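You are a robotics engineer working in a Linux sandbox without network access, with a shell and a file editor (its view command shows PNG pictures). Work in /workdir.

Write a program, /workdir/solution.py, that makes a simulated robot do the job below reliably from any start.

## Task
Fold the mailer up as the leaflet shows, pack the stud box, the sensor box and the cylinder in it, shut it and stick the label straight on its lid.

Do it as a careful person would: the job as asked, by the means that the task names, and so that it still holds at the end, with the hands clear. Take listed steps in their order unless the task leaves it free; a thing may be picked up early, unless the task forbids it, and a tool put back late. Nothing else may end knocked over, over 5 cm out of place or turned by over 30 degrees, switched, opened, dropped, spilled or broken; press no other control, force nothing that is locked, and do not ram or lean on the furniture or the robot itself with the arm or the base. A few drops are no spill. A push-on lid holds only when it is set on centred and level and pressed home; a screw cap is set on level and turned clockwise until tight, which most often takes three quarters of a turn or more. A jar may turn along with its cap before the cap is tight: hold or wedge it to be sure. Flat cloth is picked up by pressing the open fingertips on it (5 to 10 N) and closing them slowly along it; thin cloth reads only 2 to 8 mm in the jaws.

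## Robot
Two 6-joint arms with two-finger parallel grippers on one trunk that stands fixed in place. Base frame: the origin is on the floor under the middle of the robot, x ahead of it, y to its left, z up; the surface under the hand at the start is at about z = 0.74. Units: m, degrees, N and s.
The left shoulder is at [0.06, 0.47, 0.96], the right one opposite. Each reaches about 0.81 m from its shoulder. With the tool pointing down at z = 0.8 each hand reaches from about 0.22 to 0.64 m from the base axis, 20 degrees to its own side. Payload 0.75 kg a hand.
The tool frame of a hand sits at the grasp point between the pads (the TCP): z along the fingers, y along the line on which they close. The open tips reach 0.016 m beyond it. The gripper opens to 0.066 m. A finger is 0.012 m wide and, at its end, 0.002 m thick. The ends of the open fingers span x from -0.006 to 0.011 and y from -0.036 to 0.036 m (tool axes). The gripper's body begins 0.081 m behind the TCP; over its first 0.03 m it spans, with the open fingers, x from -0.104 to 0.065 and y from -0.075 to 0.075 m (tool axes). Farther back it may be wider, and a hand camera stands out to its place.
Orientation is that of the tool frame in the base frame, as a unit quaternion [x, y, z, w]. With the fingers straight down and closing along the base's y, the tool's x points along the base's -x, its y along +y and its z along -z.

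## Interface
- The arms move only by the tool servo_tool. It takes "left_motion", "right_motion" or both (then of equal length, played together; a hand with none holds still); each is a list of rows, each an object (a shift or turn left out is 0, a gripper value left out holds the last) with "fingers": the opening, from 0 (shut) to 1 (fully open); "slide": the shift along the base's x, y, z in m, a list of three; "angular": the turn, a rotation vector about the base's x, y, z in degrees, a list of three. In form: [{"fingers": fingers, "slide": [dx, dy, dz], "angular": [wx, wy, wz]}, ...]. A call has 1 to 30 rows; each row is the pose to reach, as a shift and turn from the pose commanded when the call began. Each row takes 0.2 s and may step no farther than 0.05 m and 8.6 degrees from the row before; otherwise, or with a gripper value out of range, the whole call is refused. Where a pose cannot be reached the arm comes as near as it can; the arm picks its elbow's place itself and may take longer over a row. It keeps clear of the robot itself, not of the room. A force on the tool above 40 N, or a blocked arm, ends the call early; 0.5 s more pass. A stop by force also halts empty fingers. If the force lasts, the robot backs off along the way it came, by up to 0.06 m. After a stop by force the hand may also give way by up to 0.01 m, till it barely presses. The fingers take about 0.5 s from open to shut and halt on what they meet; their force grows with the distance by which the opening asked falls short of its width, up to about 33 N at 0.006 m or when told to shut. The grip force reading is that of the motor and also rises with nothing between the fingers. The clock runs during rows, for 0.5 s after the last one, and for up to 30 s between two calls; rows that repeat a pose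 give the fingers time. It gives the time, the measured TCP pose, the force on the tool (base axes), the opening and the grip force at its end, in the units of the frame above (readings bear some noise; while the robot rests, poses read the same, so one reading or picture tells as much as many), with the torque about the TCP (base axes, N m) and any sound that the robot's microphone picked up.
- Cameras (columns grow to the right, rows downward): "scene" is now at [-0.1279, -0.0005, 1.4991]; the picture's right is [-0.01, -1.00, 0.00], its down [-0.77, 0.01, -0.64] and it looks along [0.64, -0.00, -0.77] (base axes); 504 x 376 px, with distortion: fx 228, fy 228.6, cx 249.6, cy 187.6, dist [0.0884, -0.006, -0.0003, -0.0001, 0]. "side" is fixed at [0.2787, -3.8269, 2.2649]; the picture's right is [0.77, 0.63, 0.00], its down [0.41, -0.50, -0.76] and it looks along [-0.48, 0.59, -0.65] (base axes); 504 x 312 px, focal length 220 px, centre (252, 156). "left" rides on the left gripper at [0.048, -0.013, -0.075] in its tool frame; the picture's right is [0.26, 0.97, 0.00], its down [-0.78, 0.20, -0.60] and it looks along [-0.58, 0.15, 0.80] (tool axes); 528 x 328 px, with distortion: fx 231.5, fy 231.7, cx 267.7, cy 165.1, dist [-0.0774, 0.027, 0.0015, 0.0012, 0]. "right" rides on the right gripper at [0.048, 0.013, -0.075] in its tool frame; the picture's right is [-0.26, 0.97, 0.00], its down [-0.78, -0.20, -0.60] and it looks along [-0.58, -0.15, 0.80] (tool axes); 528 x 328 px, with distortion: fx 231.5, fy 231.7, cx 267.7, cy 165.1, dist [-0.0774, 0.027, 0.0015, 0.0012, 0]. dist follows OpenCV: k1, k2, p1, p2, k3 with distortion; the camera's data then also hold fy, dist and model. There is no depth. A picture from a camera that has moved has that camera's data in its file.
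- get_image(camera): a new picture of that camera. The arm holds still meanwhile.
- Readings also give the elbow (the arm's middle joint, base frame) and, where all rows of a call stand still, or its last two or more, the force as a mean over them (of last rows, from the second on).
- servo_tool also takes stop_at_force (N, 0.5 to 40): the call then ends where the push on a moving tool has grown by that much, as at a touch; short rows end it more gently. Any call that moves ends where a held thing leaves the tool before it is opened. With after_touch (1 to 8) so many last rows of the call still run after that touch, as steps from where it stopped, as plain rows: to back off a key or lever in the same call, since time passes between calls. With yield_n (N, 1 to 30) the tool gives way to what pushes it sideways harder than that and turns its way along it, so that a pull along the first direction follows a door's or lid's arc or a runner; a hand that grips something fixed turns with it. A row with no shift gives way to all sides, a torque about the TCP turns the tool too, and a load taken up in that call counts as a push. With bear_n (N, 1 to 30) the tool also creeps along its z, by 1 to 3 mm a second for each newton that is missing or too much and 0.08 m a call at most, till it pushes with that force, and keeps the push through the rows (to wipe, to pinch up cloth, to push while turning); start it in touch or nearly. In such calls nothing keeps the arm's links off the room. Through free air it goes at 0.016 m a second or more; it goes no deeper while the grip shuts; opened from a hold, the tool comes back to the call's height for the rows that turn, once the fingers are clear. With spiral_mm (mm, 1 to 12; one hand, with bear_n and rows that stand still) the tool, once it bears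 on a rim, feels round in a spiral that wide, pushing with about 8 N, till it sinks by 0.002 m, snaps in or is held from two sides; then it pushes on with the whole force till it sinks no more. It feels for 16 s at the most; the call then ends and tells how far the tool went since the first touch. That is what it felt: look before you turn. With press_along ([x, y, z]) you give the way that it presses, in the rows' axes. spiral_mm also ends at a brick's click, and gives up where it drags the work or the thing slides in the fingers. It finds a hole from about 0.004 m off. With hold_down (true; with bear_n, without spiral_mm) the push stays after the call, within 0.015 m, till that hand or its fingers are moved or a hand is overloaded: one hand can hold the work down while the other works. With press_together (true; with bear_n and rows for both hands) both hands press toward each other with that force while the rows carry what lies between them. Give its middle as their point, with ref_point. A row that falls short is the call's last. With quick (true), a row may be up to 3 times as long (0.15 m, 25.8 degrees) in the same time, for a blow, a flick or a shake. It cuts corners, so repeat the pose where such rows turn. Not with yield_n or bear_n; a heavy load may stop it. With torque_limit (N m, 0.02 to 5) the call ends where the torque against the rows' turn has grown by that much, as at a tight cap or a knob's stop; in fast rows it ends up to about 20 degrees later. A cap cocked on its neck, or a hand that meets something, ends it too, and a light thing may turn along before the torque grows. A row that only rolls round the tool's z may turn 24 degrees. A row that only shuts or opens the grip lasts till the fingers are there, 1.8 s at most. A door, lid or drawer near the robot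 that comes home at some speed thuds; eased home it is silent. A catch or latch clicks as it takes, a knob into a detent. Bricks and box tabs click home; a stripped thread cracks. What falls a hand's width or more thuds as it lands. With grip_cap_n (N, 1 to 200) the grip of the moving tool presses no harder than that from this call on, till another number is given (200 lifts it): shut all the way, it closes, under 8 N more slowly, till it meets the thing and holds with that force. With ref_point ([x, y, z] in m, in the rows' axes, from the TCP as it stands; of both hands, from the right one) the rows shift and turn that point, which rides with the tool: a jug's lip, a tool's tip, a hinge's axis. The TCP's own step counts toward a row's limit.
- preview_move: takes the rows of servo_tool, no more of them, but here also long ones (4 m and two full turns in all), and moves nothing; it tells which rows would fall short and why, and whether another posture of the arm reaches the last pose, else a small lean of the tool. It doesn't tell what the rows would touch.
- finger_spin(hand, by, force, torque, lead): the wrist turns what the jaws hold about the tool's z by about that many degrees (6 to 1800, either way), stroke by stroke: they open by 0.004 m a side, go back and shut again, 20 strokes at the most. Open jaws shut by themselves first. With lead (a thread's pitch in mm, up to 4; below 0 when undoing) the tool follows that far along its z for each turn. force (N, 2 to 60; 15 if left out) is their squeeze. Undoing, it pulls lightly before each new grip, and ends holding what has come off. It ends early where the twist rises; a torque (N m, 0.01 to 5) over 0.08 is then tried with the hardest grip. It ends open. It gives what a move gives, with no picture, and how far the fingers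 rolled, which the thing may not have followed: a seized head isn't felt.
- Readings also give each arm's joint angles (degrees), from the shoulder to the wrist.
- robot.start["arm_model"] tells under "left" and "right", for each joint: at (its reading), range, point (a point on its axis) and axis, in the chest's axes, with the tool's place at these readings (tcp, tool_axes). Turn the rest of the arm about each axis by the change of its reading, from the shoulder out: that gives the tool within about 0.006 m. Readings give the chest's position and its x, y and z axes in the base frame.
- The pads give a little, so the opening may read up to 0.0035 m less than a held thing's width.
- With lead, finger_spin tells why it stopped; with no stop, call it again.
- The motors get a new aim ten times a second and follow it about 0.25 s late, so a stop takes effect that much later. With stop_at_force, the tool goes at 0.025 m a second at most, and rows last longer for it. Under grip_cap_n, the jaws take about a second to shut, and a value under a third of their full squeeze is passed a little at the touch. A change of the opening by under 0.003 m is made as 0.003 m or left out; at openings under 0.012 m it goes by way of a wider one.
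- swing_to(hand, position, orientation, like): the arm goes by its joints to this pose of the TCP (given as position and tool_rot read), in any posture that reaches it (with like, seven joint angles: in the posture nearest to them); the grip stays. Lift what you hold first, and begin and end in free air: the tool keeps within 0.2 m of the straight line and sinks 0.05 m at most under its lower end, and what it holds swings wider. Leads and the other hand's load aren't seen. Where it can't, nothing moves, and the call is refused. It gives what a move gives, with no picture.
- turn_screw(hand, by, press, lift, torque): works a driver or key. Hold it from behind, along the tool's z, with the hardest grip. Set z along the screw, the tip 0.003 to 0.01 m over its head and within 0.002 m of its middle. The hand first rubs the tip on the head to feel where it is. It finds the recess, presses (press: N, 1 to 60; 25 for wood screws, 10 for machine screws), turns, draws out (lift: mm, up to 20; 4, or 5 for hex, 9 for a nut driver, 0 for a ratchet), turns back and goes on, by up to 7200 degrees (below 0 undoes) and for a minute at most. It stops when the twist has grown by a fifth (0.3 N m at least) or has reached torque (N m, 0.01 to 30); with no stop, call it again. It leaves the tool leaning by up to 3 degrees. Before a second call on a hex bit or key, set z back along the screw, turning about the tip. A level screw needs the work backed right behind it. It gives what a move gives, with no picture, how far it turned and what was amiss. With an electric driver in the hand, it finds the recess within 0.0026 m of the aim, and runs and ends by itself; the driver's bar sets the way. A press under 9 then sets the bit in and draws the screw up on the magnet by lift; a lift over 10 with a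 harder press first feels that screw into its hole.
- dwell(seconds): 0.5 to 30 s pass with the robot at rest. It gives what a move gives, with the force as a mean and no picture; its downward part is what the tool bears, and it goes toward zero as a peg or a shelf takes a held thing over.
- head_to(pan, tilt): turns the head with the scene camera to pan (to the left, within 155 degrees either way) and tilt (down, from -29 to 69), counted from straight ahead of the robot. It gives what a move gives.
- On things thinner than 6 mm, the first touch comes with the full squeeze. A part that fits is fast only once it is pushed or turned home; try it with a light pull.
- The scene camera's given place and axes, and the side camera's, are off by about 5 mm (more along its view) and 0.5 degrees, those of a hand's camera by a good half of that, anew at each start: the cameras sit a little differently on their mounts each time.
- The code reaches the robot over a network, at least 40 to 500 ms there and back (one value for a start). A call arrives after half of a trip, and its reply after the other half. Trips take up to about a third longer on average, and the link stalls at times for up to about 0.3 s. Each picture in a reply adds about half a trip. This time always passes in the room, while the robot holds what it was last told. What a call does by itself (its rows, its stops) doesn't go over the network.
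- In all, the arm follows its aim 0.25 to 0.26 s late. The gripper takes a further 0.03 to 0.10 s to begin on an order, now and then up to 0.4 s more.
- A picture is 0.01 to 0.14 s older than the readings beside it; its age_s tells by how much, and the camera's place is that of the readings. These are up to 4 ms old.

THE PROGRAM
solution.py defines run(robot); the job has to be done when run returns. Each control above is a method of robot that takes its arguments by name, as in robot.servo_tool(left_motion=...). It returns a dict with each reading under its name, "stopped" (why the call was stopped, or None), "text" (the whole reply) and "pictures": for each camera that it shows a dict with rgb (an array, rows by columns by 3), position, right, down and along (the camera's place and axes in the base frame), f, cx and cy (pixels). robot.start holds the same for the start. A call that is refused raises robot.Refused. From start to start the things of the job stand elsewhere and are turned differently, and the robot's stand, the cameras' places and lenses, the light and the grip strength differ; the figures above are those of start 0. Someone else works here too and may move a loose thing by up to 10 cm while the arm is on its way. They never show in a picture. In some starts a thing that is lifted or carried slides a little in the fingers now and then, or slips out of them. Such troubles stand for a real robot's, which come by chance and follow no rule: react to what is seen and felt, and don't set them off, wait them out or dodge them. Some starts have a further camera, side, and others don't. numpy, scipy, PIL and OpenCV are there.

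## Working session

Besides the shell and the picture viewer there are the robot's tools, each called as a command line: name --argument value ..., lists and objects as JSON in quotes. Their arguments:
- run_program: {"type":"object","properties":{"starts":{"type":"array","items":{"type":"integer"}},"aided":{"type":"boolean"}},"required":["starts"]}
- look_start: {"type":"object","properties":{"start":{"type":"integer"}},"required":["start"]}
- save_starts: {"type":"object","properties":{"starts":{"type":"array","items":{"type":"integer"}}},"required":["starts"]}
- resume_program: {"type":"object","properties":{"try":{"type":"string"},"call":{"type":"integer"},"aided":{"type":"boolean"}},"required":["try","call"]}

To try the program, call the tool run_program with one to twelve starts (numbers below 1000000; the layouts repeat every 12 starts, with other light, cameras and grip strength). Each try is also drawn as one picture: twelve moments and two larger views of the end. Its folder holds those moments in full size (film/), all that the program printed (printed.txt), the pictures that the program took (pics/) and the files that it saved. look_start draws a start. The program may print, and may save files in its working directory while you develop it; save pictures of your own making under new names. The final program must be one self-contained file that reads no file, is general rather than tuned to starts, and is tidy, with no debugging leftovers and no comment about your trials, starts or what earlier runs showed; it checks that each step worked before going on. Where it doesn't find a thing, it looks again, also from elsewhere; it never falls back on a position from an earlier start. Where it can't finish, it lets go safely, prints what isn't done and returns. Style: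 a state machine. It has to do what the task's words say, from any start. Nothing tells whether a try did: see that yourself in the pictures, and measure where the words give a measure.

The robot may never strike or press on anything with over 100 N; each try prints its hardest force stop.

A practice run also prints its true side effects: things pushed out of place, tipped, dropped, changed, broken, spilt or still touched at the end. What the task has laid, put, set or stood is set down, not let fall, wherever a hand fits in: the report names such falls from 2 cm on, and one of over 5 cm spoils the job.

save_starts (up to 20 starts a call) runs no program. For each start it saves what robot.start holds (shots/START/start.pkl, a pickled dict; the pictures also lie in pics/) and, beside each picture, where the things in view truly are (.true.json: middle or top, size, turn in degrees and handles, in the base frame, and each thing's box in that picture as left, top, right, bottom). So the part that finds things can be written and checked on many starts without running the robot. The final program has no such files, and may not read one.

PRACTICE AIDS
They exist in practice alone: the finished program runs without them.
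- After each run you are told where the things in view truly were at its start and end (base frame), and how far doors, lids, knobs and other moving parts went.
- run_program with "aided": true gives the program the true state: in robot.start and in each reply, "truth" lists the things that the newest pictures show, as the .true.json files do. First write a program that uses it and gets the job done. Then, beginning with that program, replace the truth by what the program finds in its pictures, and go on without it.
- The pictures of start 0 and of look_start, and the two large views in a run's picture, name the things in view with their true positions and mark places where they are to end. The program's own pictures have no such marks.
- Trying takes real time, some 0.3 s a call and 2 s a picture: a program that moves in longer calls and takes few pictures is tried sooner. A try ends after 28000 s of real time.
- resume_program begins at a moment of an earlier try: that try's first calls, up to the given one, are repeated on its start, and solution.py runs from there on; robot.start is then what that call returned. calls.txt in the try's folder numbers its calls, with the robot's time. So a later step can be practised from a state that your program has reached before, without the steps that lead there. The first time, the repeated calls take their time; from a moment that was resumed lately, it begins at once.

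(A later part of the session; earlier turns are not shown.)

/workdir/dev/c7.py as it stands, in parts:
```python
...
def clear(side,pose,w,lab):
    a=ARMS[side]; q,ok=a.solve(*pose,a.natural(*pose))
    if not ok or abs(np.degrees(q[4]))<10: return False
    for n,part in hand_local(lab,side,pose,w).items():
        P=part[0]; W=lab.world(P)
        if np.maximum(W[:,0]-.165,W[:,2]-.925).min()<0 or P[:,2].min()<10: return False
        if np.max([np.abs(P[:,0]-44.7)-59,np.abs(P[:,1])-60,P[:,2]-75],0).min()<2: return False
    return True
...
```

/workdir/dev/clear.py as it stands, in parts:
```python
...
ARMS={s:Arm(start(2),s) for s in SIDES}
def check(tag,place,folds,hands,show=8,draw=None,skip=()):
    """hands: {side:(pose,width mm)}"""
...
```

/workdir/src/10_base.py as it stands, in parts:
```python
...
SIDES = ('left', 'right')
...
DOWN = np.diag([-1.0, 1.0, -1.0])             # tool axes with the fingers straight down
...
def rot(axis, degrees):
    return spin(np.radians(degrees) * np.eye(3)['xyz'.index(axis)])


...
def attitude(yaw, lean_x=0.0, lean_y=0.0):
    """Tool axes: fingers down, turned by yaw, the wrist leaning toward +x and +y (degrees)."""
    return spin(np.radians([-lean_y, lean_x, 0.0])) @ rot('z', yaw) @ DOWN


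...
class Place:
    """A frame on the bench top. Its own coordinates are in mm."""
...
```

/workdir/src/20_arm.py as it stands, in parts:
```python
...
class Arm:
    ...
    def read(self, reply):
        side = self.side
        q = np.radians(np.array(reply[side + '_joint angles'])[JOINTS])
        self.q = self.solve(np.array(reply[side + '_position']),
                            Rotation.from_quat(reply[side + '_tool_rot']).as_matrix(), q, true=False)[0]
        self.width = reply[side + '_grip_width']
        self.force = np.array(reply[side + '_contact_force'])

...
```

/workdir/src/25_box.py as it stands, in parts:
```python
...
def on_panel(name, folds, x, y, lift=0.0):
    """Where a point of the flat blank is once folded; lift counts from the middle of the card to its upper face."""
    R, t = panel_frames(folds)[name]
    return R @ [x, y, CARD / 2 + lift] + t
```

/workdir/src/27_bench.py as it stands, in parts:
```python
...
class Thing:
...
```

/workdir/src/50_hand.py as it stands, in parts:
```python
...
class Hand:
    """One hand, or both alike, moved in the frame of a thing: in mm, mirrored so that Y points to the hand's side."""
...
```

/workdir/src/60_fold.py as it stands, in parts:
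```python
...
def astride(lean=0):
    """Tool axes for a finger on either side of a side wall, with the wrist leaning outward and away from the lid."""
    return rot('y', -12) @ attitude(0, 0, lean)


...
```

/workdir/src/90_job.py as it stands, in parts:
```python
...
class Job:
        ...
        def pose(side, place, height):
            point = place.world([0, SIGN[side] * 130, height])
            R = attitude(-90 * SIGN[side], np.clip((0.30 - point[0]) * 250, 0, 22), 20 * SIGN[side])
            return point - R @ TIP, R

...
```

```bash
cd /workdir && cat src/30_view.py dev/harness.py dev/r.sh dev/lg.sh build.sh dev/a1.py
```

```text
# ---------------------------------------------------------------- pictures

class View:
    """A picture, with the motor angles at which a hand camera took it."""

    def __init__(self, picture, arm=None):
        self.arm = arm
        self.q = None if arm is None else arm.q.copy()
        self.width = None if arm is None else arm.width
        self.lens = (picture['f'], picture.get('fy', picture['f']), picture['cx'], picture['cy'])
        self.dist = np.array(picture.get('dist', np.zeros(5)), float)
        self.given = (np.array(picture['position']), Rotation.from_matrix(
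            np.array([picture['right'], picture['down'], picture['along']]).T).as_matrix())
        self.rgb = cv2.GaussianBlur(np.asarray(picture['rgb'], np.float32), (0, 0), 0.7)
        self.gray = self.rgb.mean(2)
        self.warm = self.rgb[..., 0] - self.rgb[..., 2]
        self.tint = self.warm / (3 * self.gray + 20)
        self.camera = self.given if arm is None else arm.camera()

    def project(self, points, camera=None):
        c, R = camera or self.camera
        X = (np.asarray(points) - c) @ R
        z = np.maximum(X[..., 2], 1e-3)
        x, y = X[..., 0] / z, X[..., 1] / z
        k1, k2, p1, p2, _ = self.dist
        r2 = np.minimum(x * x + y * y, 4.0)
        g = 1 + k1 * r2 + k2 * r2 * r2
        fx, fy, cx, cy = self.lens
        return np.stack([fx * (x * g + 2 * p1 * x * y + p2 * (r2 + 2 * x * x)) + cx,
                         fy * (y * g + p1 * (r2 + 2 * y * y) + 2 * p2 * x * y) + cy], -1)

    def sample(self, image, uv):
        return map_coordinates(image, [uv[..., 1], uv[..., 0]], order=1, cval=np.nan)

    def normals(self, points, tangents, outward, camera=None):
        """Pixels of edge points and the edge's normals there, pointing outward."""
        uv = self.project(points, camera)
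        t = unit(self.project(points + tangents * MM, camera) - uv)
        n = np.stack([t[:, 1], -t[:, 0]], -1)
        return uv, n * np.sign(((self.project(points + outward * MM, camera) - uv) * n).sum(1))[:, None]

    def resample(self, points):
        uv = self.project(points).astype(np.float32)
        return cv2.remap(self.rgb, uv[..., 0], uv[..., 1], cv2.INTER_LINEAR)


def robust_step(J, r, scale, prior):
    """The step x that best makes J x = r, with outliers beyond scale, and its information matrix."""
    x = np.zeros(J.shape[1])
    for _ in range(6):
        w = 1 / (1 + ((r - J @ x) / scale) ** 2)
        A = J.T @ (J * w[:, None])
        x = np.linalg.solve(A + prior, J.T @ (w * r))
    return x, A


def polyline_samples(lines, step):
    """Points along half of a symmetric outline, mirrored too, with their outward normals."""
    points, normals = [], []
    for line in lines:
        for a, b in zip(np.array(line[:-1], float), np.array(line[1:], float)):
            n, t = max(1, int(np.linalg.norm(b - a) / step)), unit(b - a)
            for f in (np.arange(n) + 0.5) / n:
                for sign in (1, -1):
                    points.append([*(a + f * (b - a)) * [1, sign], 0])
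                    normals.append([-t[1], t[0] * sign, 0])
    return np.array(points), np.array(normals)


# The flat blank in mm: X runs toward the lid, Y to the left, from the middle of the floor panel.
BLANK_EDGES = [[(-119.5, 12), (-119.5, 93)], [(-117, 99), (-117, 122), (-103, 147.5), (-61, 147.5)],
               [(-58, 150), (-58, 161)], [(-54.5, 170), (-52.5, 230), (-42, 230)], [(-17, 230), (17, 230)],
               [(42, 230), (52.5, 230), (54.5, 170)], [(58, 161), (58, 150)],
               [(61, 147.5), (103, 147.5), (117, 122), (117, 103)],
               [(127, 103.5), (136.5, 117.5), (150, 130.5), (169, 141), (204.5, 141), (222.5, 90)],
               [(242, 83), (270, 83), (283, 77), (288.7, 64), (288.7, 0)]]
BLANK_HALF = [p for line in BLANK_EDGES[:8] for p in line] + [(120, 88)] + BLANK_EDGES[8] + BLANK_EDGES[9]
BLANK = np.array(BLANK_HALF + [(x, -y) for x, y in BLANK_HALF[::-1]], np.float32)
EDGE_POINTS, EDGE_NORMALS = polyline_samples(BLANK_EDGES, 6)


def cardness(view):
    """From +1 on brown card to -1 on the blue bench; 0 on what is dark or of another colour."""
    return np.clip((view.tint - 0.05) / 0.08, -1, 1) * np.clip((view.gray - 30) / 15, 0, 1) * (view.tint < 0.42)


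def blank_edges(view, place, camera, radius):
    """Seeks the blank's rim near where it should be. Gives its points, pixels, normals and offsets."""
    points, outward = place.world(EDGE_POINTS), EDGE_NORMALS @ place.R.T
    points[:, 2] += np.where(((camera[0] - points) * outward).sum(1) > 0, 0.5, 3.0) * MM
    uv, n = view.normals(points, np.cross(outward, [0, 0, 1]), outward, camera)
    s = np.arange(-radius - 4, radius + 4.01, 0.5)
    line = uv[:, None] + s[None, :, None] * n[:, None]
    tint, gray, warm = (view.sample(image, line) for image in (view.tint, view.gray, view.warm))
    fits = (tint[:, :-16] > 0.10) & (tint[:, 16:] < tint[:, :-16] - 0.16) & (gray[:, 16:] > 28)
    slope = np.nan_to_num(np.where(fits, warm[:, 7:-9] - warm[:, 9:-7], 0))
    near = np.clip(slope.argmax(1)[:, None] + np.arange(-2, 3), 0, slope.shape[1] - 1)
    w = np.maximum(np.take_along_axis(slope, near, 1), 0) ** 2
    offset = (w * s[8:-8][near]).sum(1) / (w.sum(1) + 1e-9)
    ok = (slope.max(1) > 3) & (((points - camera[0]) @ camera[1])[:, 2] > 0.03)
    return points[ok], uv[ok], n[ok], offset[ok]


def blank_match(view, card, place, camera):
    """How well card lies just inside, and bench just outside, the blank's rim."""
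    inner, outer = (np.nan_to_num(view.sample(card, view.project(place.world(EDGE_POINTS + d * EDGE_NORMALS), camera)))
                    for d in (-7, 7))
    return float(np.sum(inner - outer))


def fit_camera(view, place, search):
    """The true pose of a hand camera from the flat blank, its information matrix and the rim points seen."""
    c, R = view.camera
    if search:
        card, pivot = cv2.GaussianBlur(cardness(view), (0, 0), 3), view.arm.pose(view.q)[0]
        best = np.zeros(3)
        for step, n in ((2.0, 3), (0.8, 1)):
            grid = best + np.radians(step) * (np.indices((2 * n + 1,) * 3).reshape(3, -1).T - n)
            best = max(grid, key=lambda v: blank_match(view, card, place, (pivot + spin(v) @ (c - pivot), spin(v) @ R)))
        c, R = pivot + spin(best) @ (c - pivot), spin(best) @ R
    for radius in (14, 10, 6, 4, 3, 2, 2) if search else (6, 4, 2, 2):
        points, uv, n, offset = blank_edges(view, place, (c, R), radius)
        if len(points) < 25:
            return (c, R), np.zeros((6, 6)), 0
        J = np.array([((view.project(points, (c + e[:3], spin(e[3:]) @ R)) - uv) * n).sum(1) / 1e-5
                      for e in np.eye(6) * 1e-5]).T
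        x, A = robust_step(J, offset, max(0.7, radius / 4), np.diag([1e4] * 3 + [300] * 3) * (3 if radius > 6 else 0.2))
        c, R = c + x[:3], spin(x[3:]) @ R
    return (c, R), A, int(np.sum(np.abs(offset - J @ x) < 1.0))


def find_blank(view):
    """The place of the flat blank in a scene picture, or None."""
    cell = 4 * MM
    x, y = np.meshgrid(np.arange(-0.15, 0.9, cell), np.arange(-0.6, 0.75, cell), indexing='ij')
    uv = view.project(np.stack([x, y, np.full_like(x, TABLE)], -1))
    card = np.nan_to_num(view.sample(cardness(view), uv)).astype(np.float32) * (x > 0.19) * (x < 0.72)
    best = (0, None)
    for angle in range(-90, 91, 3):
        shape = np.zeros((161, 161), np.uint8)
        cv2.fillPoly(shape, [np.round((BLANK @ rot('z', angle)[:2, :2].T)[:, ::-1] / 4 + 80).astype(np.int32)], 1)
        pattern = 2.0 * shape - cv2.dilate(shape, np.ones((11, 11)))
        score = cv2.matchTemplate(card.astype(np.float32), pattern.astype(np.float32), cv2.TM_CCORR)
        i, j = np.unravel_index(score.argmax(), score.shape)
        if score[i, j] / np.abs(pattern).sum() > best[0]:
            best = (score[i, j] / np.abs(pattern).sum(), Place(x[i + 80, 0], y[0, j + 80], angle))
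    return fit_blank([view], best[1], (4, 3, 2, 2))[0] if best[0] > 0.35 else None


def fit_blank(views, place, radii):
    """Refines the place of the flat blank. Also gives the number of rim points that agree."""
    for radius in radii:
        J, r = [], []
        for view in views:
            points, uv, n, offset = blank_edges(view, place, view.camera, radius)
            arm = points - place.origin
            J.append(np.array([((view.project(points + d * 1e-5) - uv) * n).sum(1) / 1e-5
                               for d in (np.array([1, 0, 0]), np.array([0, 1, 0]), np.cross([0, 0, 1], arm))]).T)
            r.append(offset)
        J, r = np.vstack(J), np.concatenate(r)
        x, _ = robust_step(J, r, max(1.0, radius / 3), np.eye(3) * 100)
        place = place.shifted(x[0], x[1], np.degrees(x[2]))
    return place, int(np.sum(np.abs(r - J @ x) < 1.5))


# ---------------------------------------------------------------- calibration

def finger_edges():
    """Points and tangents along the outline of the open fingers as their camera sees them."""
    corners = np.array([[-9.87, 35, -9], [-1.83, 33, 15.9], [8.41, 33.1, 15.9], [13.76, 43, -9]]) * MM
    spans = (np.linspace(0, 0.92, 8), np.linspace(0.2, 0.8, 6), np.linspace(0.08, 1, 8))
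    points = np.vstack([a + f[:, None] * (b - a) for a, b, f in zip(corners, corners[1:], spans)])
    tangents = np.vstack([np.tile(unit(b - a), (len(f), 1)) for a, b, f in zip(corners, corners[1:], spans)])
    return np.vstack([points, points * [1, -1, 1]]), np.vstack([tangents, tangents * [1, -1, 1]])


def fit_mount(views):
    """How a hand camera sits on its mount, from the outline of its open fingers. Also the information matrix."""
    view, side = views[0], views[0].arm.side
    gray = np.mean([v.gray for v in views], 0)
    points, tangents = finger_edges()
    middles = np.repeat(points.reshape(2, -1, 3).mean(1), len(points) // 2, 0)
    x, prior = np.zeros(6), np.diag([1 / 0.003 ** 2] * 3 + [1 / 0.005 ** 2] * 3)

    def camera(x):
        return CAMERA_AT[side] + x[:3], CAMERA_AXES[side] @ spin(x[3:])

    for radius in (16, 10, 5, 2, 2):
        uv, n = view.normals(points, tangents, unit(points - middles), camera(x))
        s = np.arange(-radius - 1, radius + 1.01, 0.25)
        profile = np.nan_to_num(view.sample(gray, uv[:, None] + s[None, :, None] * n[:, None]))
        slope = (profile[:, 8:] - profile[:, :-8]) * (radius < 3 or profile[:, :-8] < np.median(profile[:, 0]) + 15)
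        ok = slope.max(1) > 8
        J = np.array([((view.project(points, camera(x + e)) - uv) * n).sum(1) / 1e-5 for e in np.eye(6) * 1e-5]).T[ok]
        x, A = robust_step(J, s[4:-4][slope.argmax(1)][ok] + J @ x, max(0.5, radius / 3), prior)
    return x, A + prior


CAL_SPREAD = np.r_[np.radians([1.0, 1.0, 1.0, 3.0, 3.0, 3.0]), [0.003] * 3, [0.005] * 3, [0.001] * 3]


def calibrate(arms, sightings, places, seen):
    """Fits both arms' errors, and the places at which the blank lay, to the camera poses found from it.

    sightings: (view, index of the place); seen: the places as the scene camera gave them."""
    mounts = {side: fit_mount([v for v, _ in sightings if v.arm.side == side])
              for side in SIDES if any(v.arm.side == side for v, _ in sightings)}
    for search in (True, False):
        found = []
        for view, k in sightings:
            view.camera = view.arm.camera(view.q)
            (c, R), A, count = fit_camera(view, places[k], search and not view.arm.cal.any())
            if count >= 35:
                spread = 1.5 * np.linalg.inv(A + np.eye(6)) + np.diag([0.0007 ** 2] * 3 + [0.002 ** 2] * 3)
                found.append((view, k, places[k].local(c), places[k].R.T @ R, np.linalg.inv(np.linalg.cholesky(spread))))

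        def unpack(x):
            return {'left': x[:15], 'right': x[15:30]}, [s.shifted(*d) for s, d in zip(seen, x[30:].reshape(-1, 3))]

        def errors(x):
            cals, at = unpack(x)
            out = [x[:30] / np.tile(CAL_SPREAD, 2) * np.tile([1] * 6 + [0.1] * 6 + [1] * 3, 2),
                   (x[30:].reshape(-1, 3) / [0.007, 0.007, 0.7]).ravel()]
            out += [np.linalg.cholesky(A).T @ (cals[side][6:12] - m) for side, (m, A) in mounts.items()]
            for view, k, c, R, weight in found:
                c0, R0 = view.arm.camera(view.q, cals[view.arm.side])
                out.append(weight @ np.r_[at[k].world(c) - c0, unspin(at[k].R @ R @ R0.T)])
            return np.concatenate(out)

        x = np.r_[arms['left'].cal, arms['right'].cal,
                  np.ravel([(p.x - s.x, p.y - s.y, p.angle - s.angle) for p, s in zip(places, seen)])]
        scale = np.r_[CAL_SPREAD, CAL_SPREAD, np.tile([0.005, 0.005, 0.5], len(seen))]
        fit = least_squares(errors, x, loss='soft_l1', f_scale=1.5, x_scale=scale, max_nfev=6)
        cals, places = unpack(fit.x)
        for side in mounts:
            arms[side].cal = cals[side].copy()
    return places, {side: sum(f[0].arm.side == side for f in found) for side in SIDES}, fit.cost / max(1, len(found))


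# ================= development harness
import pickle, os, time, traceback
np.set_printoptions(precision=1, suppress=True, linewidth=200)
TRUE={'back wall':'back','front wall':'front','lid':'lid','tuck flap':'flap','outer wall':'outer','wall top':'top','inner wall':'inner','lid wing':'wing'}
def short(n): return ''.join(w[0] for w in n.split()).capitalize() if ' ' in n else n[:2]
LOG=[None]
def log(*a):
    if LOG[0] is None: LOG[0]=open('log.txt','w')
    print(*a,file=LOG[0],flush=True)
class Spy:
    def __init__(s,robot,n=0): s.r=robot; s.start=robot.start; s.Refused=robot.Refused; s.n=n; s.truth={}; s.fresh={}; s.note(robot.start); s.t=0
    def note(s,r):
        if 'truth' in r:
            s.fresh={t['name']:dict(t,n=s.n) for t in r['truth']}; s.truth.update(s.fresh)
        s.t=r.get('time_s',getattr(s,'t',0))
    def __getattr__(s,k):
        f=getattr(s.r,k)
        def g(**kw):
            s.n+=1; r=f(**kw); s.note(r)
            if 'text' in r:
                for l in r['text'].split('\n'):
                    if not l.startswith(('left_','right_','chest','head','time','taken','truth')) and 'allow a turn' not in l: log('   [%d] %s'%(s.n,l[:170]))
            return r
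        return g
OFF=[0,0]
def tplace(t,turn=0): return Place(t['centre'][0]+OFF[0],t['centre'][1]+OFF[1],wrap(t['yaw']+turn))
def tc(t): return np.array(t['centre'])+[*OFF,0]
def tfolds(truth):
    o={}
    for n,t in truth.items():
        if 'now' in t and n.startswith('mailer '):
            n=n[7:]; p=''
            if n.startswith(('left','right')): p,n=n.split(' ',1); p+=' '
            o[p+TRUE.get(n,n)]=t['now']
    return o
LAST={}
def tell(job,tag=''):
    H=job.hands; spy=H.robot; place=job.mailer.place; s=''
    if place is None: return log(spy.n,tag)
    m=spy.fresh.get('mailer')
    if m: s='m(%.0f,%.0f,%.0f,a%.0f,t%.0f)'%(*place.local(tc(m)),wrap(m['yaw']+90-place.angle),m['tilt'])
    f=tfolds(spy.truth); ch={k:v for k,v in f.items() if abs(v-LAST.get(k,0))>=2}; LAST.update(ch)
    log('%d %s'%(spy.n,tag),s,' '.join('%s=%.0f'%(short(k),v) for k,v in sorted(ch.items())),'|',
          ' '.join('%s(%.0f,%.0f,%.0f)e(%.0f,%.0f,%.0f)f(%.0f,%.0f,%.0f)w%.0f'%(h[0],*place.local(H[h].tip()),*(H[h].miss()@place.R*1000),*(H[h].force@place.R),H[h].width*1000) for h in MOVED))
MOVED=[]
def dump(job,tag,views,extra=None):
    b=job.bench; spy=job.hands.robot
    P=lambda p:p and (p.x,p.y,p.angle)
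    pickle.dump(dict(tag=tag,n=spy.n,views=views,truth=dict(spy.truth),mailer=P(b.mailer.place),folds=dict(b.folds),label=P(b.label.place),
        items={k:P(v.place) for k,v in b.items.items()},arms={h:(a.q,a.cal,a.width,a.load) for h,a in job.hands.arms.items()},extra=extra),open('see_%04d.pkl'%spy.n,'wb'))
def raw(job,camera):
    p=job.hands.robot.get_image(camera=camera)['pictures'][camera]
    return (camera,{k:(np.asarray(v,np.uint8) if k=='rgb' else v) for k,v in p.items()},list(job.hands.robot.fresh))
class TrueEyes:
    """stands in for Eyes: takes the same pictures, but answers from the truth"""
    job=None
    def __init__(s,hands,bench): s.hands,s.bench=hands,bench; s.S=[]
    def things(s):
        t=s.hands.robot.truth
        for n in ITEMS:
            if n in t and n not in s.job.packed: s.bench.items[n].place=s.near(tplace(t[n]),s.bench.items[n].place)
    def near(s,p,old):
        a=old.angle if old else 0; return Place(p.x,p.y,a+wrap(p.angle-a,180))
    def see_bench(s):
        v=raw(s.job,'scene'); dump(s.job,'bench',[v]); t=s.hands.robot.truth
        s.bench.mailer.place=find_blank(View(v[1])); s.things(); s.bench.feeder=s.bench.label.place=tplace(t['label'],90)
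    def sight(s,side):
        v=raw(s.job,side); dump(s.job,'sight',[v]); s.S.append((View(v[1],s.hands[side]),0))
    def calibrate(s):
        p=s.bench.mailer.place; out=calibrate(s.hands.arms,s.S,[p],[p]); s.S=[]; s.bench.mailer.place=out[0][0]; s.things()
        t=tplace(s.hands.robot.truth['mailer'],90); log('cal',p,out,t); OFF[:]=out[0][0].x-t.x,out[0][0].y-t.y; s.things()
    def see_all(s):
        s.see_mailer([]); s.things()
    def see_mailer(s,parts):
        V=[raw(s.job,c) for c in ('left','right','scene')]; dump(s.job,'mailer',V,parts); tell(s.job,'SEE '+','.join(map(short,parts)))
        t=s.hands.robot.truth; s.bench.mailer.place=tplace(t['mailer'],90); seen={k for k,v in t.items() if v.get('n',0)>=s.hands.robot.n-5}
        s.bench.folds.update(tfolds({k:v for k,v in t.items() if k in seen}))
        miss=[p for p in parts if p not in tfolds({k:v for k,v in t.items() if k in seen})]
        if miss: log('    not in truth:',miss)
    def see_item(s,name,side):
        V=[raw(s.job,side)]; dump(s.job,'item',V,name); s.things(); log('   item',name,s.bench.items[name].place,name in V[0][2])
    def see_packed(s,name):
        V=[raw(s.job,'left')]; dump(s.job,'packed',V,name); t=s.hands.robot.truth[name]
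        log('   packed',name,s.bench.mailer.place.local(tc(t)),wrap(t['yaw']-s.bench.mailer.place.angle,180),t['tilt'],name in V[0][2])
    def see_label(s,side=None):
        V=[raw(s.job,c) for c in ([side] if side else [])+['scene']]; dump(s.job,'label',V,side)
        s.bench.feeder=s.bench.label.place=tplace(s.hands.robot.truth['label'],90); log('   label',s.bench.label.place)
    def see_held_label(s,grasp):
        V=[raw(s.job,c) for c in (grasp.side,'scene')]; dump(s.job,'held',V,vars(grasp)); t=s.hands.robot.truth['label']
        log('   held',vars(grasp),s.bench.label.place.local(tc(t)),t['yaw']+90-s.bench.label.place.angle,t['tilt'])
def freeze(o):
    if isinstance(o,(Place,Thing,Arm,Bench,LabelGrasp)): return ('@',type(o).__name__,freeze(vars(o)))
    if isinstance(o,dict): return {k:freeze(v) for k,v in o.items()}
    if isinstance(o,list): return [freeze(v) for v in o]
    return o
def thaw(o):
    if isinstance(o,tuple) and len(o)==3 and isinstance(o[0],str) and o[0]=='@':
        x=object.__new__(globals()[o[1]]); vars(x).update(thaw(o[2])); return x
    if isinstance(o,dict): return {k:thaw(v) for k,v in o.items()}
    if isinstance(o,list): return [thaw(v) for v in o]
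    return o
def save(job,state):
    keep={k:v for k,v in vars(job).items() if k not in('hands','bench','eyes','mailer','folds','left','right','both')}
    eyes={k:v for k,v in vars(job.eyes).items() if k not in('hands','bench','S','sightings')}
    pickle.dump(freeze(dict(state=state,n=job.hands.robot.n,arms=job.hands.arms,bench=job.bench,keep=keep,eyes=eyes,clicks=job.hands.clicks,off=OFF,truth=job.hands.robot.truth,sig=sig(job.hands.reply))),open('ck_%04d.pkl'%job.hands.robot.n,'wb'))
def sig(r): return tuple(r['left_position'])+tuple(r['right_position'])
def make(robot,eyes):
    """a job, from the checkpoint that matches the moment if there is one"""
    import glob
    global Eyes
    if eyes: Eyes=eyes
    job=Job(Spy(robot)); state='survey'; TrueEyes.job=job
    if robot.start.get('time_s',1)>0.5 and RESUME:
        fs=['/workdir/runs/%s/ck_%04d.pkl'%r for r in RESUME]
        for f in [min(fs,key=lambda f:np.abs(np.subtract(pickle.load(open(f,'rb'))['sig'],sig(robot.start))).sum())]:
            log('resumed',f); d=thaw(pickle.load(open(f,'rb'))); state=d['state']; job.hands.robot.n=d['n']; job.hands.clicks=d['clicks']; OFF[:]=d.get('off',[0,0]); job.troubles={}
            job.hands.robot.truth={**d['truth'],**job.hands.robot.truth}
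            for h in SIDES: vars(job.hands[h]).update(vars(d['arms'][h]))
            b=d['bench']; job.mailer.place=b.mailer.place; job.folds.update(b.folds)
            vars(job.bench).update({k:v for k,v in vars(b).items() if k not in('mailer','folds')}); vars(job).update(d['keep']); vars(job.eyes).update(d['eyes'])
    play=Hands.play
    def played(self,plans,*a,**k):
        MOVED[:]=list(plans); who=[f.name for f in traceback.extract_stack()[:-1] if f.name not in('play','played','stay','<lambda>','go','move','shift')][-2:]
        w=''
        if job.mailer.place:
            B=job.bench.blocks(['bench','label',*PANELS])
            for h,plan in plans.items():
                g=gaps(*self[h].spheres(plan,self[h].width),B).min((0,1))
                w+=''.join(' !%s:%s %.0f'%(h[0],n,x*1000) for n,x in zip(B,g) if x<-.004 and not (n in ITEMS and ('item' in ''.join(who) or 'room' in ''.join(who) or 'pack' in ''.join(who))))
        try: play(self,plans,*a,**k)
        finally:
            if w or 'settle' not in who: tell(job,'.'.join(who)+w)
    Hands.play=played
    return job,state
RESUME=None
def drive(job,state,stop='done',retry=('make room','pack')):
    path=[]; t0=time.time()
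    try:
        while state not in('done',stop):
            save(job,state); log('=== %s call %d t=%.0f'%(state,job.hands.robot.n,job.hands.robot.t)); path.append('%s@%d'%(state,job.hands.robot.n))
            if len(path)>40: raise Trouble('loop')
            state=job.step(state) if retry and (retry is True or state in retry) else getattr(job,state.replace(' ','_'))()
        save(job,state); path.append('%s@%d'%(state,job.hands.robot.n))
    except Exception as e:
        log(traceback.format_exc()); path.append('FAIL@%d %r'%(job.hands.robot.n,e))
        for c in ('scene','left','right'): job.hands.robot.get_image(camera=c)
    print(' '.join(path[-4:]),'t=%.0f real=%.0f'%(job.hands.robot.t,time.time()-t0))
#!/bin/bash
# r.sh "drive args" try:call ...   builds solution.py for resuming
cd /workdir; A=$1; shift; echo -n "RESUME=[" > dev/a0.py; for r in "$@"; do echo -n "('${r%:*}',${r#*:})," >> dev/a0.py; done; echo "]" >> dev/a0.py
echo -e "def run(robot):\n    drive(*make(robot,${EYES:-TrueEyes})$A)" >> dev/a0.py; ./build.sh dev/a0.py
#!/bin/bash
# lg.sh try from-call [to-call]
awk -v a=$2 -v b=${3:-9999} '{n=$1+0; if($1=="===")n=$(NF-1)+0; if(n>0)c=n; if(c>=a&&c<=b)print}' /workdir/runs/$1/log.txt | grep -v '^  File\|^    [a-z~^]\|^Traceback\|^ *[~^]*$' | sed 's/travel.travel_to/T/; s/(0,0,[12],a-\?0,t0)//' | cut -c1-${W:-150}
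#!/bin/bash
cd /workdir; cat src/*.py dev/harness.py "$1" > solution.py && python3 -c "import ast;ast.parse(open('solution.py').read())"
def run(robot):
    drive(*make(robot,TrueEyes))
```

```bash
cd /workdir && cat dev/lib.py dev/clear.py dev/dry.py; cat /tmp/q4.py; ls runs | tail -20; dev/lg.sh 075_start4 160 230
```

```text
import glob,pickle,json,sys
for f in sorted(glob.glob('/workdir/src/*.py')): exec(compile(open(f).read(),f,'exec'))
np.set_printoptions(precision=1, suppress=True, linewidth=200)
def start(n): return pickle.load(open('/workdir/shots/%d/start.pkl'%n,'rb'))
def truth(n,cam='scene'):
    d=json.load(open('/workdir/shots/%d/pics/000_%s.true.json'%(n,cam)))
    return {t['name']:t for t in [v for v in d.values() if isinstance(v,list)][0]}
exec(open('/workdir/dev/lib.py').read())
def hand_parts(side,w):
    """convex parts as vertex lists, tool mm"""
    def bx(x,y,z): return np.array([[a,b,c] for a in x for b in y for c in z],float)
    P={}
    for s,n in((1,'f+'),(-1,'f-')):
        def sec(z,x,t): return [[a,s*(w/2+b),z] for a in x for b in(0,t)]
        P[n+'tip']=np.array(sec(16,(-1.8,8.4),1.5)+sec(0,(-7.5,11),7.5))
        P[n]=np.array(sec(0,(-7.5,11),7.5)+sec(-20,(-16,16),15)+sec(-50,(-30,27),27)+sec(-77,(-30,20),27))
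    cy=-13*SIGN[side]
    P['rail']=bx((-30,20),(-75,75),(-77,-102)); P['cam']=bx((20,64),(cy-17,cy+17),(-72,-100))
    P['d405']=bx((-30,-110),(-25,25),(-95,-140)); P['body']=bx((-30,30),(-32,32),(-102,-215))
    return P
from scipy.spatial import ConvexHull
_c={}
def hand_geo(side,w):
    k=(side,round(w))
    if k not in _c:
        G={}
        for n,V in hand_parts(side,w).items():
            h=ConvexHull(V); E={tuple(sorted((s[i],s[(i+1)%3]))) for s in h.simplices for i in range(3)}
            pts=np.vstack([np.linspace(V[a],V[b],int(np.linalg.norm(V[a]-V[b])/5)+2) for a,b in E])
            G[n]=(pts,h.equations,[(V[a],V[b]) for a,b in E])
        _c[k]=G
    return _c[k]
def hand_local(place,side,pose,w):
    p,R=pose; t=place.local(p); R=place.R.T@R
    return {n:(pts@R.T+t,np.c_[eq[:,:3]@R.T,eq[:,3]-(eq[:,:3]@R.T)@t],[(R@a+t,R@b+t) for a,b in E]) for n,(pts,eq,E) in hand_geo(side,w).items()}
def box_local(folds):
    G={}
    for n,(R,t) in panel_frames(folds).items():
        o=np.array(PANELS[n][3],float); V=np.vstack([np.c_[o,o[:,0]*0+z] for z in(0,3)])@R.T+t; m=(V[:len(o)]+V[len(o):])/2
        E=list(zip(m,np.roll(m,1,0)))
        G[n]=(np.vstack([np.linspace(a,b,int(np.linalg.norm(a-b)/4)+2) for a,b in E]),ConvexHull(V).equations,E)
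    return G
def gap(a,b):
    f=lambda p,eq:(p@eq[:,:3].T+eq[:,3]).max(1).min()
    return min(f(a[0],b[1]),f(b[0],a[1]))
ARMS={s:Arm(start(2),s) for s in SIDES}
def check(tag,place,folds,hands,show=8,draw=None,skip=()):
    """hands: {side:(pose,width mm)}"""
    B=box_local(folds); G={s:hand_local(place,s,p,w) for s,(p,w) in hands.items()}; out=[]
    for s,g in G.items():
        a=ARMS[s]; q,ok=a.solve(*hands[s][0],a.natural(*hands[s][0]))
        out.append('%s%s q=%s'%(s[0].upper(),'' if ok else ' UNREACH',np.round(np.degrees(q)).astype(int).tolist()))
        for n,part in g.items():
            W=place.world(part[0]); d=np.maximum(W[:,0]-.14,W[:,2]-.9).min()*1000
            if d<25: out.append('%s/DECK %.0f'%(n,d))
            if 'tip' not in n and part[0][:,2].min()<22 and n[0]!='f' or part[0][:,2].min()<-1: out.append('%s/table %.0f'%(n,part[0][:,2].min()))
            for m,pan in B.items():
                d=gap(part,pan)
                if d<show and not (n[0]=='f' and any((s[0]+':'+m).startswith(k) for k in skip)): out.append('%s/%s %.0f'%(n,m.replace('left ','L').replace('right ','R'),d))
    if len(G)==2:
        d=min((gap(a,b),n,m) for n,a in G['left'].items() for m,b in G['right'].items()); out.append('HANDS %.0f %s-%s'%d)
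    print(tag,'|',', '.join(out))
    if draw is not None:
        im=np.full((330,1260,3),255,np.uint8)
        for k,(f,o) in enumerate(((lambda p:(-p[1],-p[0]),(240,190)),(lambda p:(-p[1],-p[2]),(700,310)),(lambda p:(p[0],-p[2]),(1080,310)))):
            for g,c in [(B,(0,110,190))]+[(g,(200,0,0) if s=='left' else (0,150,0)) for s,g in G.items()]:
                for part in g.values():
                    for a,b in part[2]: cv2.line(im,tuple((np.array(f(a))*.8+o).astype(int)),tuple((np.array(f(b))*.8+o).astype(int)),c,1)
        cv2.putText(im,tag,(5,15),0,.5,(0,0,0)); draw.append(im)
def margin(place,folds,hands,skip=()):
    """smallest clearance (mm) and what it is"""
    B=box_local(folds); G={s:hand_local(place,s,p,w) for s,(p,w) in hands.items()}; out=[]
    for s,g in G.items():
        a=ARMS[s]; q,ok=a.solve(*hands[s][0],a.natural(*hands[s][0])); d=np.degrees(q)
        if not ok: return (-50,s+' unreach')
        out+=[(abs(d[4])-5,s+' pitch'),(d[2]-20,s+' elbow'),((172-abs(d[5]))*2,s+' roll')]
        for n,part in g.items():
            W=place.world(part[0]); out.append((np.maximum(W[:,0]-.155,W[:,2]-.92).min()*1000,s+n+'/deck'))
            if n[0]!='f': out.append((part[0][:,2].min()-15,s+n+'/table'))
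            lo,hi=part[0].min(0)-30,part[0].max(0)+30
            for m,pan in B.items():
                if n[0]=='f' and any((s[0]+':'+m).startswith(k) for k in skip): continue
                if (pan[0].min(0)<hi).all() and (pan[0].max(0)>lo).all(): out.append((gap(part,pan),s+n+'/'+m))
    if len(G)==2:
        for n,a in G['left'].items():
            for m,b in G['right'].items():
                if (a[0].min(0)-45<b[0].max(0)).all() and (a[0].max(0)+45>b[0].min(0)).all(): out.append((gap(a,b)-8,'HANDS '+n+'-'+m))
    return min(out)
def search(f,x0,step,n=150,seed=0):
    rng=np.random.default_rng(seed); x=np.array(x0,float); best=f(x)
    for i in range(n):
        y=np.round(x+rng.normal(size=len(x))*step*(rng.random(len(x))<.5)*(1 if i<n/2 else .5)); v=f(y)
        if v[0]>best[0]: x,best=y,v
    return x,best
"""dry run of the states: reach, deck and hand-hand gaps, with no robot"""
exec(open('/workdir/dev/lib.py').read())
import traceback,collections
class R:
    def __init__(s,n): s.start=start(n)
class Eyes:
    def __init__(s,h,b): pass
    def __getattr__(s,k): return lambda *a,**k:None
WARN=collections.defaultdict(list); CTX={}
def who(): return '.'.join([f.name for f in traceback.extract_stack()[:-2] if f.name not in('play','stay','<lambda>','go','move','shift','trace','sweep','travel','travel_to')][-2:])
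def fplay(self,plans,fingers=None,loads=None,**o):
    b=CTX['job'].bench; B=b.blocks(['bench','label',*PANELS,*ITEMS]); n=max(map(len,plans.values())); S={}
    for h in SIDES:
        a=self[h]; plan=np.array(plans.get(h,[a.q])); plan=plan[(np.arange(n)*len(plan))//n]
        if fingers and h in fingers: a.width=max(np.atleast_1d(fingers[h])[-1],CTX.get('w',.005))
        S[h]=a.spheres(plan,a.width)
        if h in plans:
            g=gaps(*S[h],B).min((0,1))
            for k,x in zip(B,g):
                if x<.006: WARN[(who(),h,k)].append(x*1000)
            m=np.degrees(np.minimum(plan-a.limits[:,0],a.limits[:,1]-plan).min(0)); 
            if m.min()<8: WARN[(who(),h,'joint%d'%m.argmin())].append(m.min())
            if np.degrees(plan[:,2].min())<30: WARN[(who(),h,'elbow')].append(np.degrees(plan[:,2].min()))
            if np.degrees(np.abs(plan[:,4]).min())<10: WARN[(who(),h,'wrist0')].append(np.degrees(np.abs(plan[:,4]).min()))
            a.q=a.goal=plan[-1].copy()
    g=(np.linalg.norm(S['left'][0][:,:,None]-S['right'][0][:,None],axis=-1)-S['left'][1][:,None]-S['right'][1]).min()
    if g<.012: WARN[(who(),'both','gap')].append(g*1000)
    self.clicks+=1; CTX['t']+=.2*n+1
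Hands.play=fplay; Hands.dwell=lambda s,t:None
def make(n,rng,at):
    job=Job(R(n)); CTX['job']=job; CTX['t']=0; t=truth(n)
    for h in SIDES:
        a=job.hands[h]; a.cal[:6]=np.radians(rng.uniform(-1,1,6)*[1,1,1,4,4,4]); a.q=a.goal=a.reach(*rest_pose(h))
    job.bench.feeder=job.bench.label.place=Place(*LABELS[n%12])
    job.mailer.place=at(job).shifted(*rng.uniform(-1,1,3)*[.008,.016,4]); return job
def lab(n):
    for k in range(n,32,12):
        for c in('scene','right'):
            t=truth(k,c).get('label')
            if t: return (*t['centre'][:2],wrap(t['yaw']+90))
LABELS=[lab(n) for n in range(12)]
def dry(states,at,folds={},N=24,pre=None):
    WARN.clear(); fails=collections.Counter()
    for i in range(N):
        job=make(i%12,np.random.default_rng(i),at); job.folds.update(folds)
        if pre: pre(job,i)
        try:
            for s in states: getattr(job,s)()
        except Trouble as e:
            fails[(' '.join('%s:%d'%(f.name,f.lineno) for f in traceback.extract_tb(e.__traceback__)[1:4]),str(e)[:28])]+=1
    print(states,'t=%.0f'%CTX['t'])
    for k,v in fails.items(): print('  FAIL',v,k)
    for k,v in WARN.items(): print('  ',*k,'n=%d min %.0f'%(len(v),min(v)))
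ENDS=dict(back=72,lid=-48,front=78)
if __name__=='__main__':
    A=sys.argv[1:]
    if 'b' in A: dry(['back_wall'],lambda j:j.station(.315,.06))
    if 'f' in A: dry(['front_wall'],lambda j:j.station(.405,.06),dict(back=72,lid=-48))
    if 's' in A: dry(['left_side','left_lock','right_side','right_lock'],lambda j:j.station(.405,.06),ENDS)
    BOX={**ENDS,'back':90,'front':90,**{s+' '+p:90 for s in SIDES for p in('outer','top','inner','front ear','back ear')}}
    if 'c' in A: dry(['flap','wings','shut','label'],lambda j:Place(.355,.08,0),BOX)
exec(open('/workdir/dev/clear.py').read())
P=Place(.41,.06,0); h=Hand({'right':ARMS['right']},None,Thing(P),'right')
def entry(angle,ear,out,lean=54,rise=1):
    axes = rot('y', 90 - angle) @ attitude(-90, 0, lean)
    return on_panel('back', {'back': angle}, 70.5, 80, np.tan(np.radians(ear))*np.interp(out,[0,25],[0,26])) - out * axes[:, 2] + [0, 0, rise*max(out - 35, 0)], axes
for back,lid,ear in((74,-48,-19),(68,-45,-8),(76,-51,-19)):
    F={'back':back,'lid':lid,'right back ear':ear,'front':80,'right front ear':-25}
    for out in(70,55,35,15,0): check('old %d'%out,P,F,{'right':(h.pose(*at_back_wall(back+2,out)),34)},show=10)
    for out in(70,55,35,15,0): check('new %d'%out,P,F,{'right':(h.pose(*entry(back,ear,out)),40)},show=10)
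068_start2
069_start2
070_start0
070_start11
070_start4
070_start8
071_start0
071_start11
071_start4
071_start8
072_start8
073_start2
073_start4
073_start8
073_start9
074_start2
074_start4
074_start8
074_start9
075_start4
=== left side call 165 t=0
166 T m ba=76 fr=91 Lbe=-19 Lfe=-25 li=-48 Rbe=-19 Rfe=-25 | r(-10,-70,86)e(0,2,1)f(-3,-5,1)w54
167 left_side.pin m(-1,-0,1,a0,t0) fr=85 | r(-10,-51,12)e(-0,1,-0)f(-4,-5,2)w54
168 left_side.pin m(-1,-0,1,a0,t0)  | r(-10,-52,6)e(0,0,2)f(-2,-3,2)w54
169 pin.press m(-1,-0,1,a0,t0)  | r(-10,-51,5)e(0,1,1)f(-1,-5,16)w54
172 SEE fr m(-1,-0,1,a0,t0)  | r(-10,-51,5)e(0,1,1)f(-1,-5,16)w54
173 T m  | l(95,157,56)e(0,1,-0)f(-5,0,2)w0
174 fold_ears.fold_ear m(0,0,1,a-1,t0) Lw=-4 | l(99,131,25)e(4,9,-2)f(-5,8,2)w0
175 fold_ears.fold_ear m(0,0,1,a-1,t0) ba=74 Lbe=139 Lw=-1 | l(33,63,35)e(-1,1,-1)f(-4,4,2)w0
177 fold_ears.fold_ear m(0,0,1,a-1,t0) Lbe=79 | l(24,164,86)e(-2,3,-3)f(-0,-0,-3)w0
178 T m(0,0,1,a-1,t0)  | l(0,226,150)e(0,1,0)f(4,-1,-3)w0
181 SEE Lbe,ba m(0,0,1,a-1,t0)  | l(0,226,150)e(0,1,0)f(4,-1,-3)w0
182 T m  | l(-90,157,64)e(0,1,2)f(2,0,2)w0
183 fold_ears.fold_ear m  | l(-91,123,32)e(-1,2,0)f(-3,2,2)w0
184 fold_ears.fold_ear m(-0,1,1,a0,t0) fr=80 Lfe=148 | l(-37,64,38)e(0,2,0)f(-3,3,1)w0
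186 fold_ears.fold_ear m(-0,1,1,a1,t0) Lfe=84 | l(-26,163,89)e(1,1,0)f(2,-1,-3)w0
187 T m(-0,1,1,a1,t0)  | l(-1,228,149)e(-1,3,-1)f(-0,-0,-4)w0
190 SEE Lfe,fr m(-0,1,1,a1,t0)  | l(-1,228,149)e(-1,3,-1)f(-0,-0,-4)w0
191 T m  | l(-0,218,54)e(-0,2,0)f(1,-1,2)w42
192 lift_inner_wall.lift_edge m  | l(1,216,15)e(1,0,2)f(1,-0,2)w42
194 lift_inner_wall.lift_edge m  | l(-1,215,3)e(-1,-0,-1)f(0,2,12)w42
195 lift_inner_wall.lift_edge m  | l(-1,208,4)e(-1,-1,-0)f(-5,10,8)w44
196 lift_inner_wall.lift_edge m  | l(-1,207,7)e(-1,1,-3)f(1,11,-4)w44
197 lift_inner_wall.lift_edge m Li=56 Lo=12 Lt=15 | l(-4,151,59)e(-4,2,-7)f(-6,5,2)w43
198 crease_side.lift_inner_wall m Li=25 Lo=0 Lt=2 | l(-1,203,67)e(-0,-0,-2)f(4,-2,-3)w42
199 T m  | l(-0,226,149)e(0,1,-1)f(0,-0,-3)w42
202 SEE Lt,Li m  | l(-0,226,149)e(0,1,-1)f(0,-0,-3)w42
203 T m  | l(-10,221,69)e(1,0,-0)f(1,1,2)w57
204 crease_side.pinch_inner_wall m  | l(-2,197,21)e(-2,-0,0)f(-3,2,3)w57
205 pinch_inner_wall.sweep m(-0,1,1,a-1,t0) Li=48 Lo=4 Lt=11 | l(-1,183,33)e(-1,0,-1)f(1,-0,-2)w3
206 crease_side.crease_side_wall m(-1,1,2,a0,t0) Lbe=89 Lfe=89 Li=6 Lo=87 Lt=-1 | l(-2,102,102)e(-2,3,-3)f(-4,6,-3)w3
207 crease_side_wall.grip m(-1,1,2,a0,t0)  | l(-2,101,102)e(-1,3,-3)f(-3,5,-3)w3
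208 crease_side.crease_side_wall m(-1,1,1,a0,t0) Li=9 Lo=90 | l(-3,100,59)e(-3,2,-4)f(-0,1,5)w3
209 crease_side_wall.grip m(-1,1,1,a0,t0)  | l(-3,100,58)e(-3,2,-5)f(-2,2,6)w2
210 crease_side.crease_side_wall m(-0,1,1,a-1,t0) Lbe=79 Lfe=84 Li=4 Lo=50 Lt=28 | l(-1,141,52)e(-1,2,3)f(2,-0,2)w2
211 crease_side_wall.grip m(-0,1,1,a-1,t0) Li=15 Lo=43 | l(-1,141,52)e(-0,2,3)f(2,-0,0)w44
212 crease_side_wall.back_off m(-0,1,1,a-1,t0)  | l(-19,156,130)e(-1,2,-1)f(1,-0,-3)w44
213 T m(-0,1,1,a-1,t0)  | l(-0,226,149)e(-0,1,-1)f(-5,1,-1)w44
216 SEE Lo,Lt,Li m(-0,1,1,a-1,t0)  | l(-0,226,149)e(-0,1,-1)f(-5,1,-1)w44
=== left lock call 216 t=364
217 let_go.relax m(-0,1,1,a0,t0)  | r(-9,-51,5)e(-0,1,0)f(1,-0,4)w54
218 left_lock.let_go m(-1,-0,1,a0,t0)  | r(-8,-72,85)e(0,0,0)f(3,5,-2)w54
221 SEE ba m(-1,-0,1,a0,t0)  | r(-8,-72,85)e(0,0,0)f(3,5,-2)w54
222 T m  | r(70,-138,91)e(-1,-2,1)f(3,1,1)w34
224 drive.left_lock m(-85,-69,34,a46,t35) ba=59 li=-33 Rbe=-3 | r(63,-79,19)e(2,1,4)f(-5,-5,6)w34
225 left_lock.grip m(-77,-39,47,a39,t53) ba=61 li=-12 Rbe=26 Ri=-2 Rt=-3 | r(65,-75,23)e(5,5,8)f(-0,-0,7)w10
226 drive.left_lock m(-80,-41,43,a39,t48) li=-17 Rbe=38 | r(61,-74,31)e(5,6,15)f(4,1,4)w10
229 SEE ba m(-80,-41,43,a39,t48)  | r(61,-74,31)e(5,6,15)f(4,1,4)w10
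230 T !l:deck -45 m(-23,-2,10,a2,t9) ba=21 fr=62 Ro=2 | l(-97,51,84)e(-2,1,-1)f(4,6,-0)w0
   [231] left hand out of reach, approached as far as the arm can: row 2 (row 2: the arm would meet the robot's body; short by 0.005 m and 0.0 degrees
```

```bash
cd /workdir && cat > /tmp/q5.py <<'E'
exec(open('/workdir/dev/clear.py').read())
def at_ear(end, wall, rise=0, ear=90):
    s, name = (1 if end == 'back' else -1), 'left %s ear' % end
    axes = rot('y', s * (90 - wall)) @ rot('y', -6 - 6*s) @ DOWN
    return on_panel(name, {end: wall, name: ear}, s * 88, 128) - rise * axes[:, 2], axes
for P in (Place(.405,.06,0),Place(.413,.08,4)):
    h={s:Hand({s:ARMS[s]},None,Thing(P),s) for s in SIDES}
    F={'back':74,'lid':-48,'front':84,**{s+' '+e+' ear':82 for s in SIDES for e in('back','front')}}
    for y,lean in((38,15),(42,15),(36,20)):
        pin=([-10,y,4],attitude(90,0,lean))
        for s in SIDES: check('pin %s %d %d'%(s,y,lean),P,F,{s:(h[s].pose(*pin),54)},skip=('l:floor','r:floor'),show=12)
        check(' +ear',P,F,{'right':(h['right'].pose(*pin),54),'left':(h['left'].pose([33,63,35],attitude(-90,-8,35)),0)},skip=('l:','r:'))
        check(' +crease',P,F,{'right':(h['right'].pose(*pin),54),'left':(h['left'].pose([0,98,63],astride()),0)},skip=('l:','r:'))
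    for end in('back','front'):
        for w,rise in((F[end],50),(F[end],0),(91,0)):
            check('%s %d %d'%(end,w,rise),P,{**F,end:w},{'right':(h['right'].pose(*at_ear(end,w,rise,84)),36)},show=14)
    check('roll',P,{**F,'back':90},{'right':(h['right'].pose(*at_ear('back',91)),3),'left':(h['left'].pose([0,83,17],astride()),36)},skip=('l:','r:'))
E
python3 /tmp/q5.py
```

```text
pin left 38 15 | L q=[43, 40, 93, 18, 39, 120], f+/front -1, f+/Lfront ear 5, f-/Lback ear 7
pin right 38 15 | R q=[52, 55, 63, 12, 52, 136], f+/Rback ear 7, f-/front -1, f-/Rfront ear 5
 +ear | R q=[52, 55, 63, 12, 52, 136], L q=[33, 34, 105, 61, 28, -109], HANDS 55 d405-cam
 +crease | R q=[52, 55, 63, 12, 52, 136], L q=[46, 29, 99, -12, 45, 54], HANDS 31 rail-cam
pin left 42 15 | L q=[43, 39, 94, 18, 38, 119], f+/front -1, f+/Lfront ear 2, f-/Lback ear 4
pin right 42 15 | R q=[52, 54, 64, 12, 51, 136], f+/Rback ear 4, f-/front -1, f-/Rfront ear 2
 +ear | R q=[52, 54, 64, 12, 51, 136], L q=[33, 34, 105, 61, 28, -109], HANDS 58 f+-cam
 +crease | R q=[52, 54, 64, 12, 51, 136], L q=[46, 29, 99, -12, 45, 54], HANDS 34 rail-cam
pin left 36 20 | L q=[42, 39, 96, 27, 35, 111], f+tip/front 12, f+/front -1, f+/Lfront ear 2, f-/Lback ear 3
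pin right 36 20 | R q=[51, 53, 68, 17, 46, 131], f+/Rback ear 3, f-tip/front 12, f-/front -1, f-/Rfront ear 2
 +ear | R q=[51, 53, 68, 17, 46, 131], L q=[33, 34, 105, 61, 28, -109], HANDS 59 f+-cam
 +crease | R q=[51, 53, 68, 17, 46, 131], L q=[46, 29, 99, -12, 45, 54], HANDS 37 rail-cam
back 74 50 | R q=[47, 60, 34, 3, 90, 47]
back 74 0 | R q=[47, 61, 40, 3, 82, 47], f+/Rwing 14, f-tip/Rback ear 14, f-/Rback ear 13
back 91 0 | R q=[53, 50, 66, -12, 58, 59], f+/Rwing 14, f-tip/Rback ear 14, f-/Rback ear 13
front 84 50 | R q=[56, 41, 70, -5, 66, 58]
front 84 0 | R q=[55, 46, 71, -6, 60, 58], f-tip/Rfront ear 14, f-/Rfront ear 13
front 91 0 | R q=[53, 50, 64, 1, 67, 52], f-tip/Rfront ear 14, f-/Rfront ear 13
roll | R q=[53, 50, 65, -12, 58, 59], L q=[47, 36, 97, -13, 41, 57], HANDS 28 rail-rail
pin left 38 15 | L q=[41, 38, 97, 18, 36, 122], f+/front -1, f+/Lfront ear 5, f-/Lback ear 7
pin right 38 15 | R q=[52, 61, 50, 12, 59, 133], f+/Rback ear 7, f-/front -1, f-/Rfront ear 5
 +ear | R q=[52, 61, 50, 12, 59, 133], L q=[31, 32, 108, 65, 26, -112], HANDS 55 d405-cam
 +crease | R q=[52, 61, 50, 12, 59, 133], L q=[44, 27, 102, -13, 44, 57], HANDS 31 rail-cam
pin left 42 15 | L q=[41, 38, 97, 18, 36, 121], f+/front -1, f+/Lfront ear 2, f-/Lback ear 4
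pin right 42 15 | R q=[52, 60, 52, 12, 58, 133], f+/Rback ear 4, f-/front -1, f-/Rfront ear 2
 +ear | R q=[52, 60, 52, 12, 58, 133], L q=[31, 32, 108, 65, 26, -112], HANDS 58 f+-cam
 +crease | R q=[52, 60, 52, 12, 58, 133], L q=[44, 27, 102, -13, 44, 57], HANDS 34 rail-cam
pin left 36 20 | L q=[40, 37, 100, 28, 32, 112], f+tip/front 12, f+/front -1, f+/Lfront ear 2, f-/Lback ear 3
pin right 36 20 | R q=[51, 58, 57, 17, 52, 128], f+/Rback ear 3, f-tip/front 12, f-/front -1, f-/Rfront ear 2
 +ear | R q=[51, 58, 57, 17, 52, 128], L q=[31, 32, 108, 65, 26, -112], HANDS 59 f+-cam
 +crease | R q=[51, 58, 57, 17, 52, 128], L q=[44, 27, 102, -13, 44, 57], HANDS 37 rail-cam
back 74 50 | R UNREACH q=[48, 69, 16, 3, 99, 44]
back 74 0 | R UNREACH q=[48, 68, 27, 3, 89, 44], f+/Rwing 14, f-tip/Rback ear 14, f-/Rback ear 13
back 91 0 | R q=[53, 55, 55, -11, 62, 54], f+/Rwing 14, f-tip/Rback ear 14, f-/Rback ear 13
front 84 50 | R q=[55, 46, 61, -5, 70, 53]
front 84 0 | R q=[55, 51, 62, -5, 64, 53], f-tip/Rfront ear 14, f-/Rfront ear 13
front 91 0 | R q=[53, 56, 53, 1, 73, 48], f-tip/Rfront ear 14, f-/Rfront ear 13
roll | R q=[53, 56, 54, -11, 63, 54], L q=[45, 34, 100, -14, 40, 60], HANDS 28 rail-rail
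```

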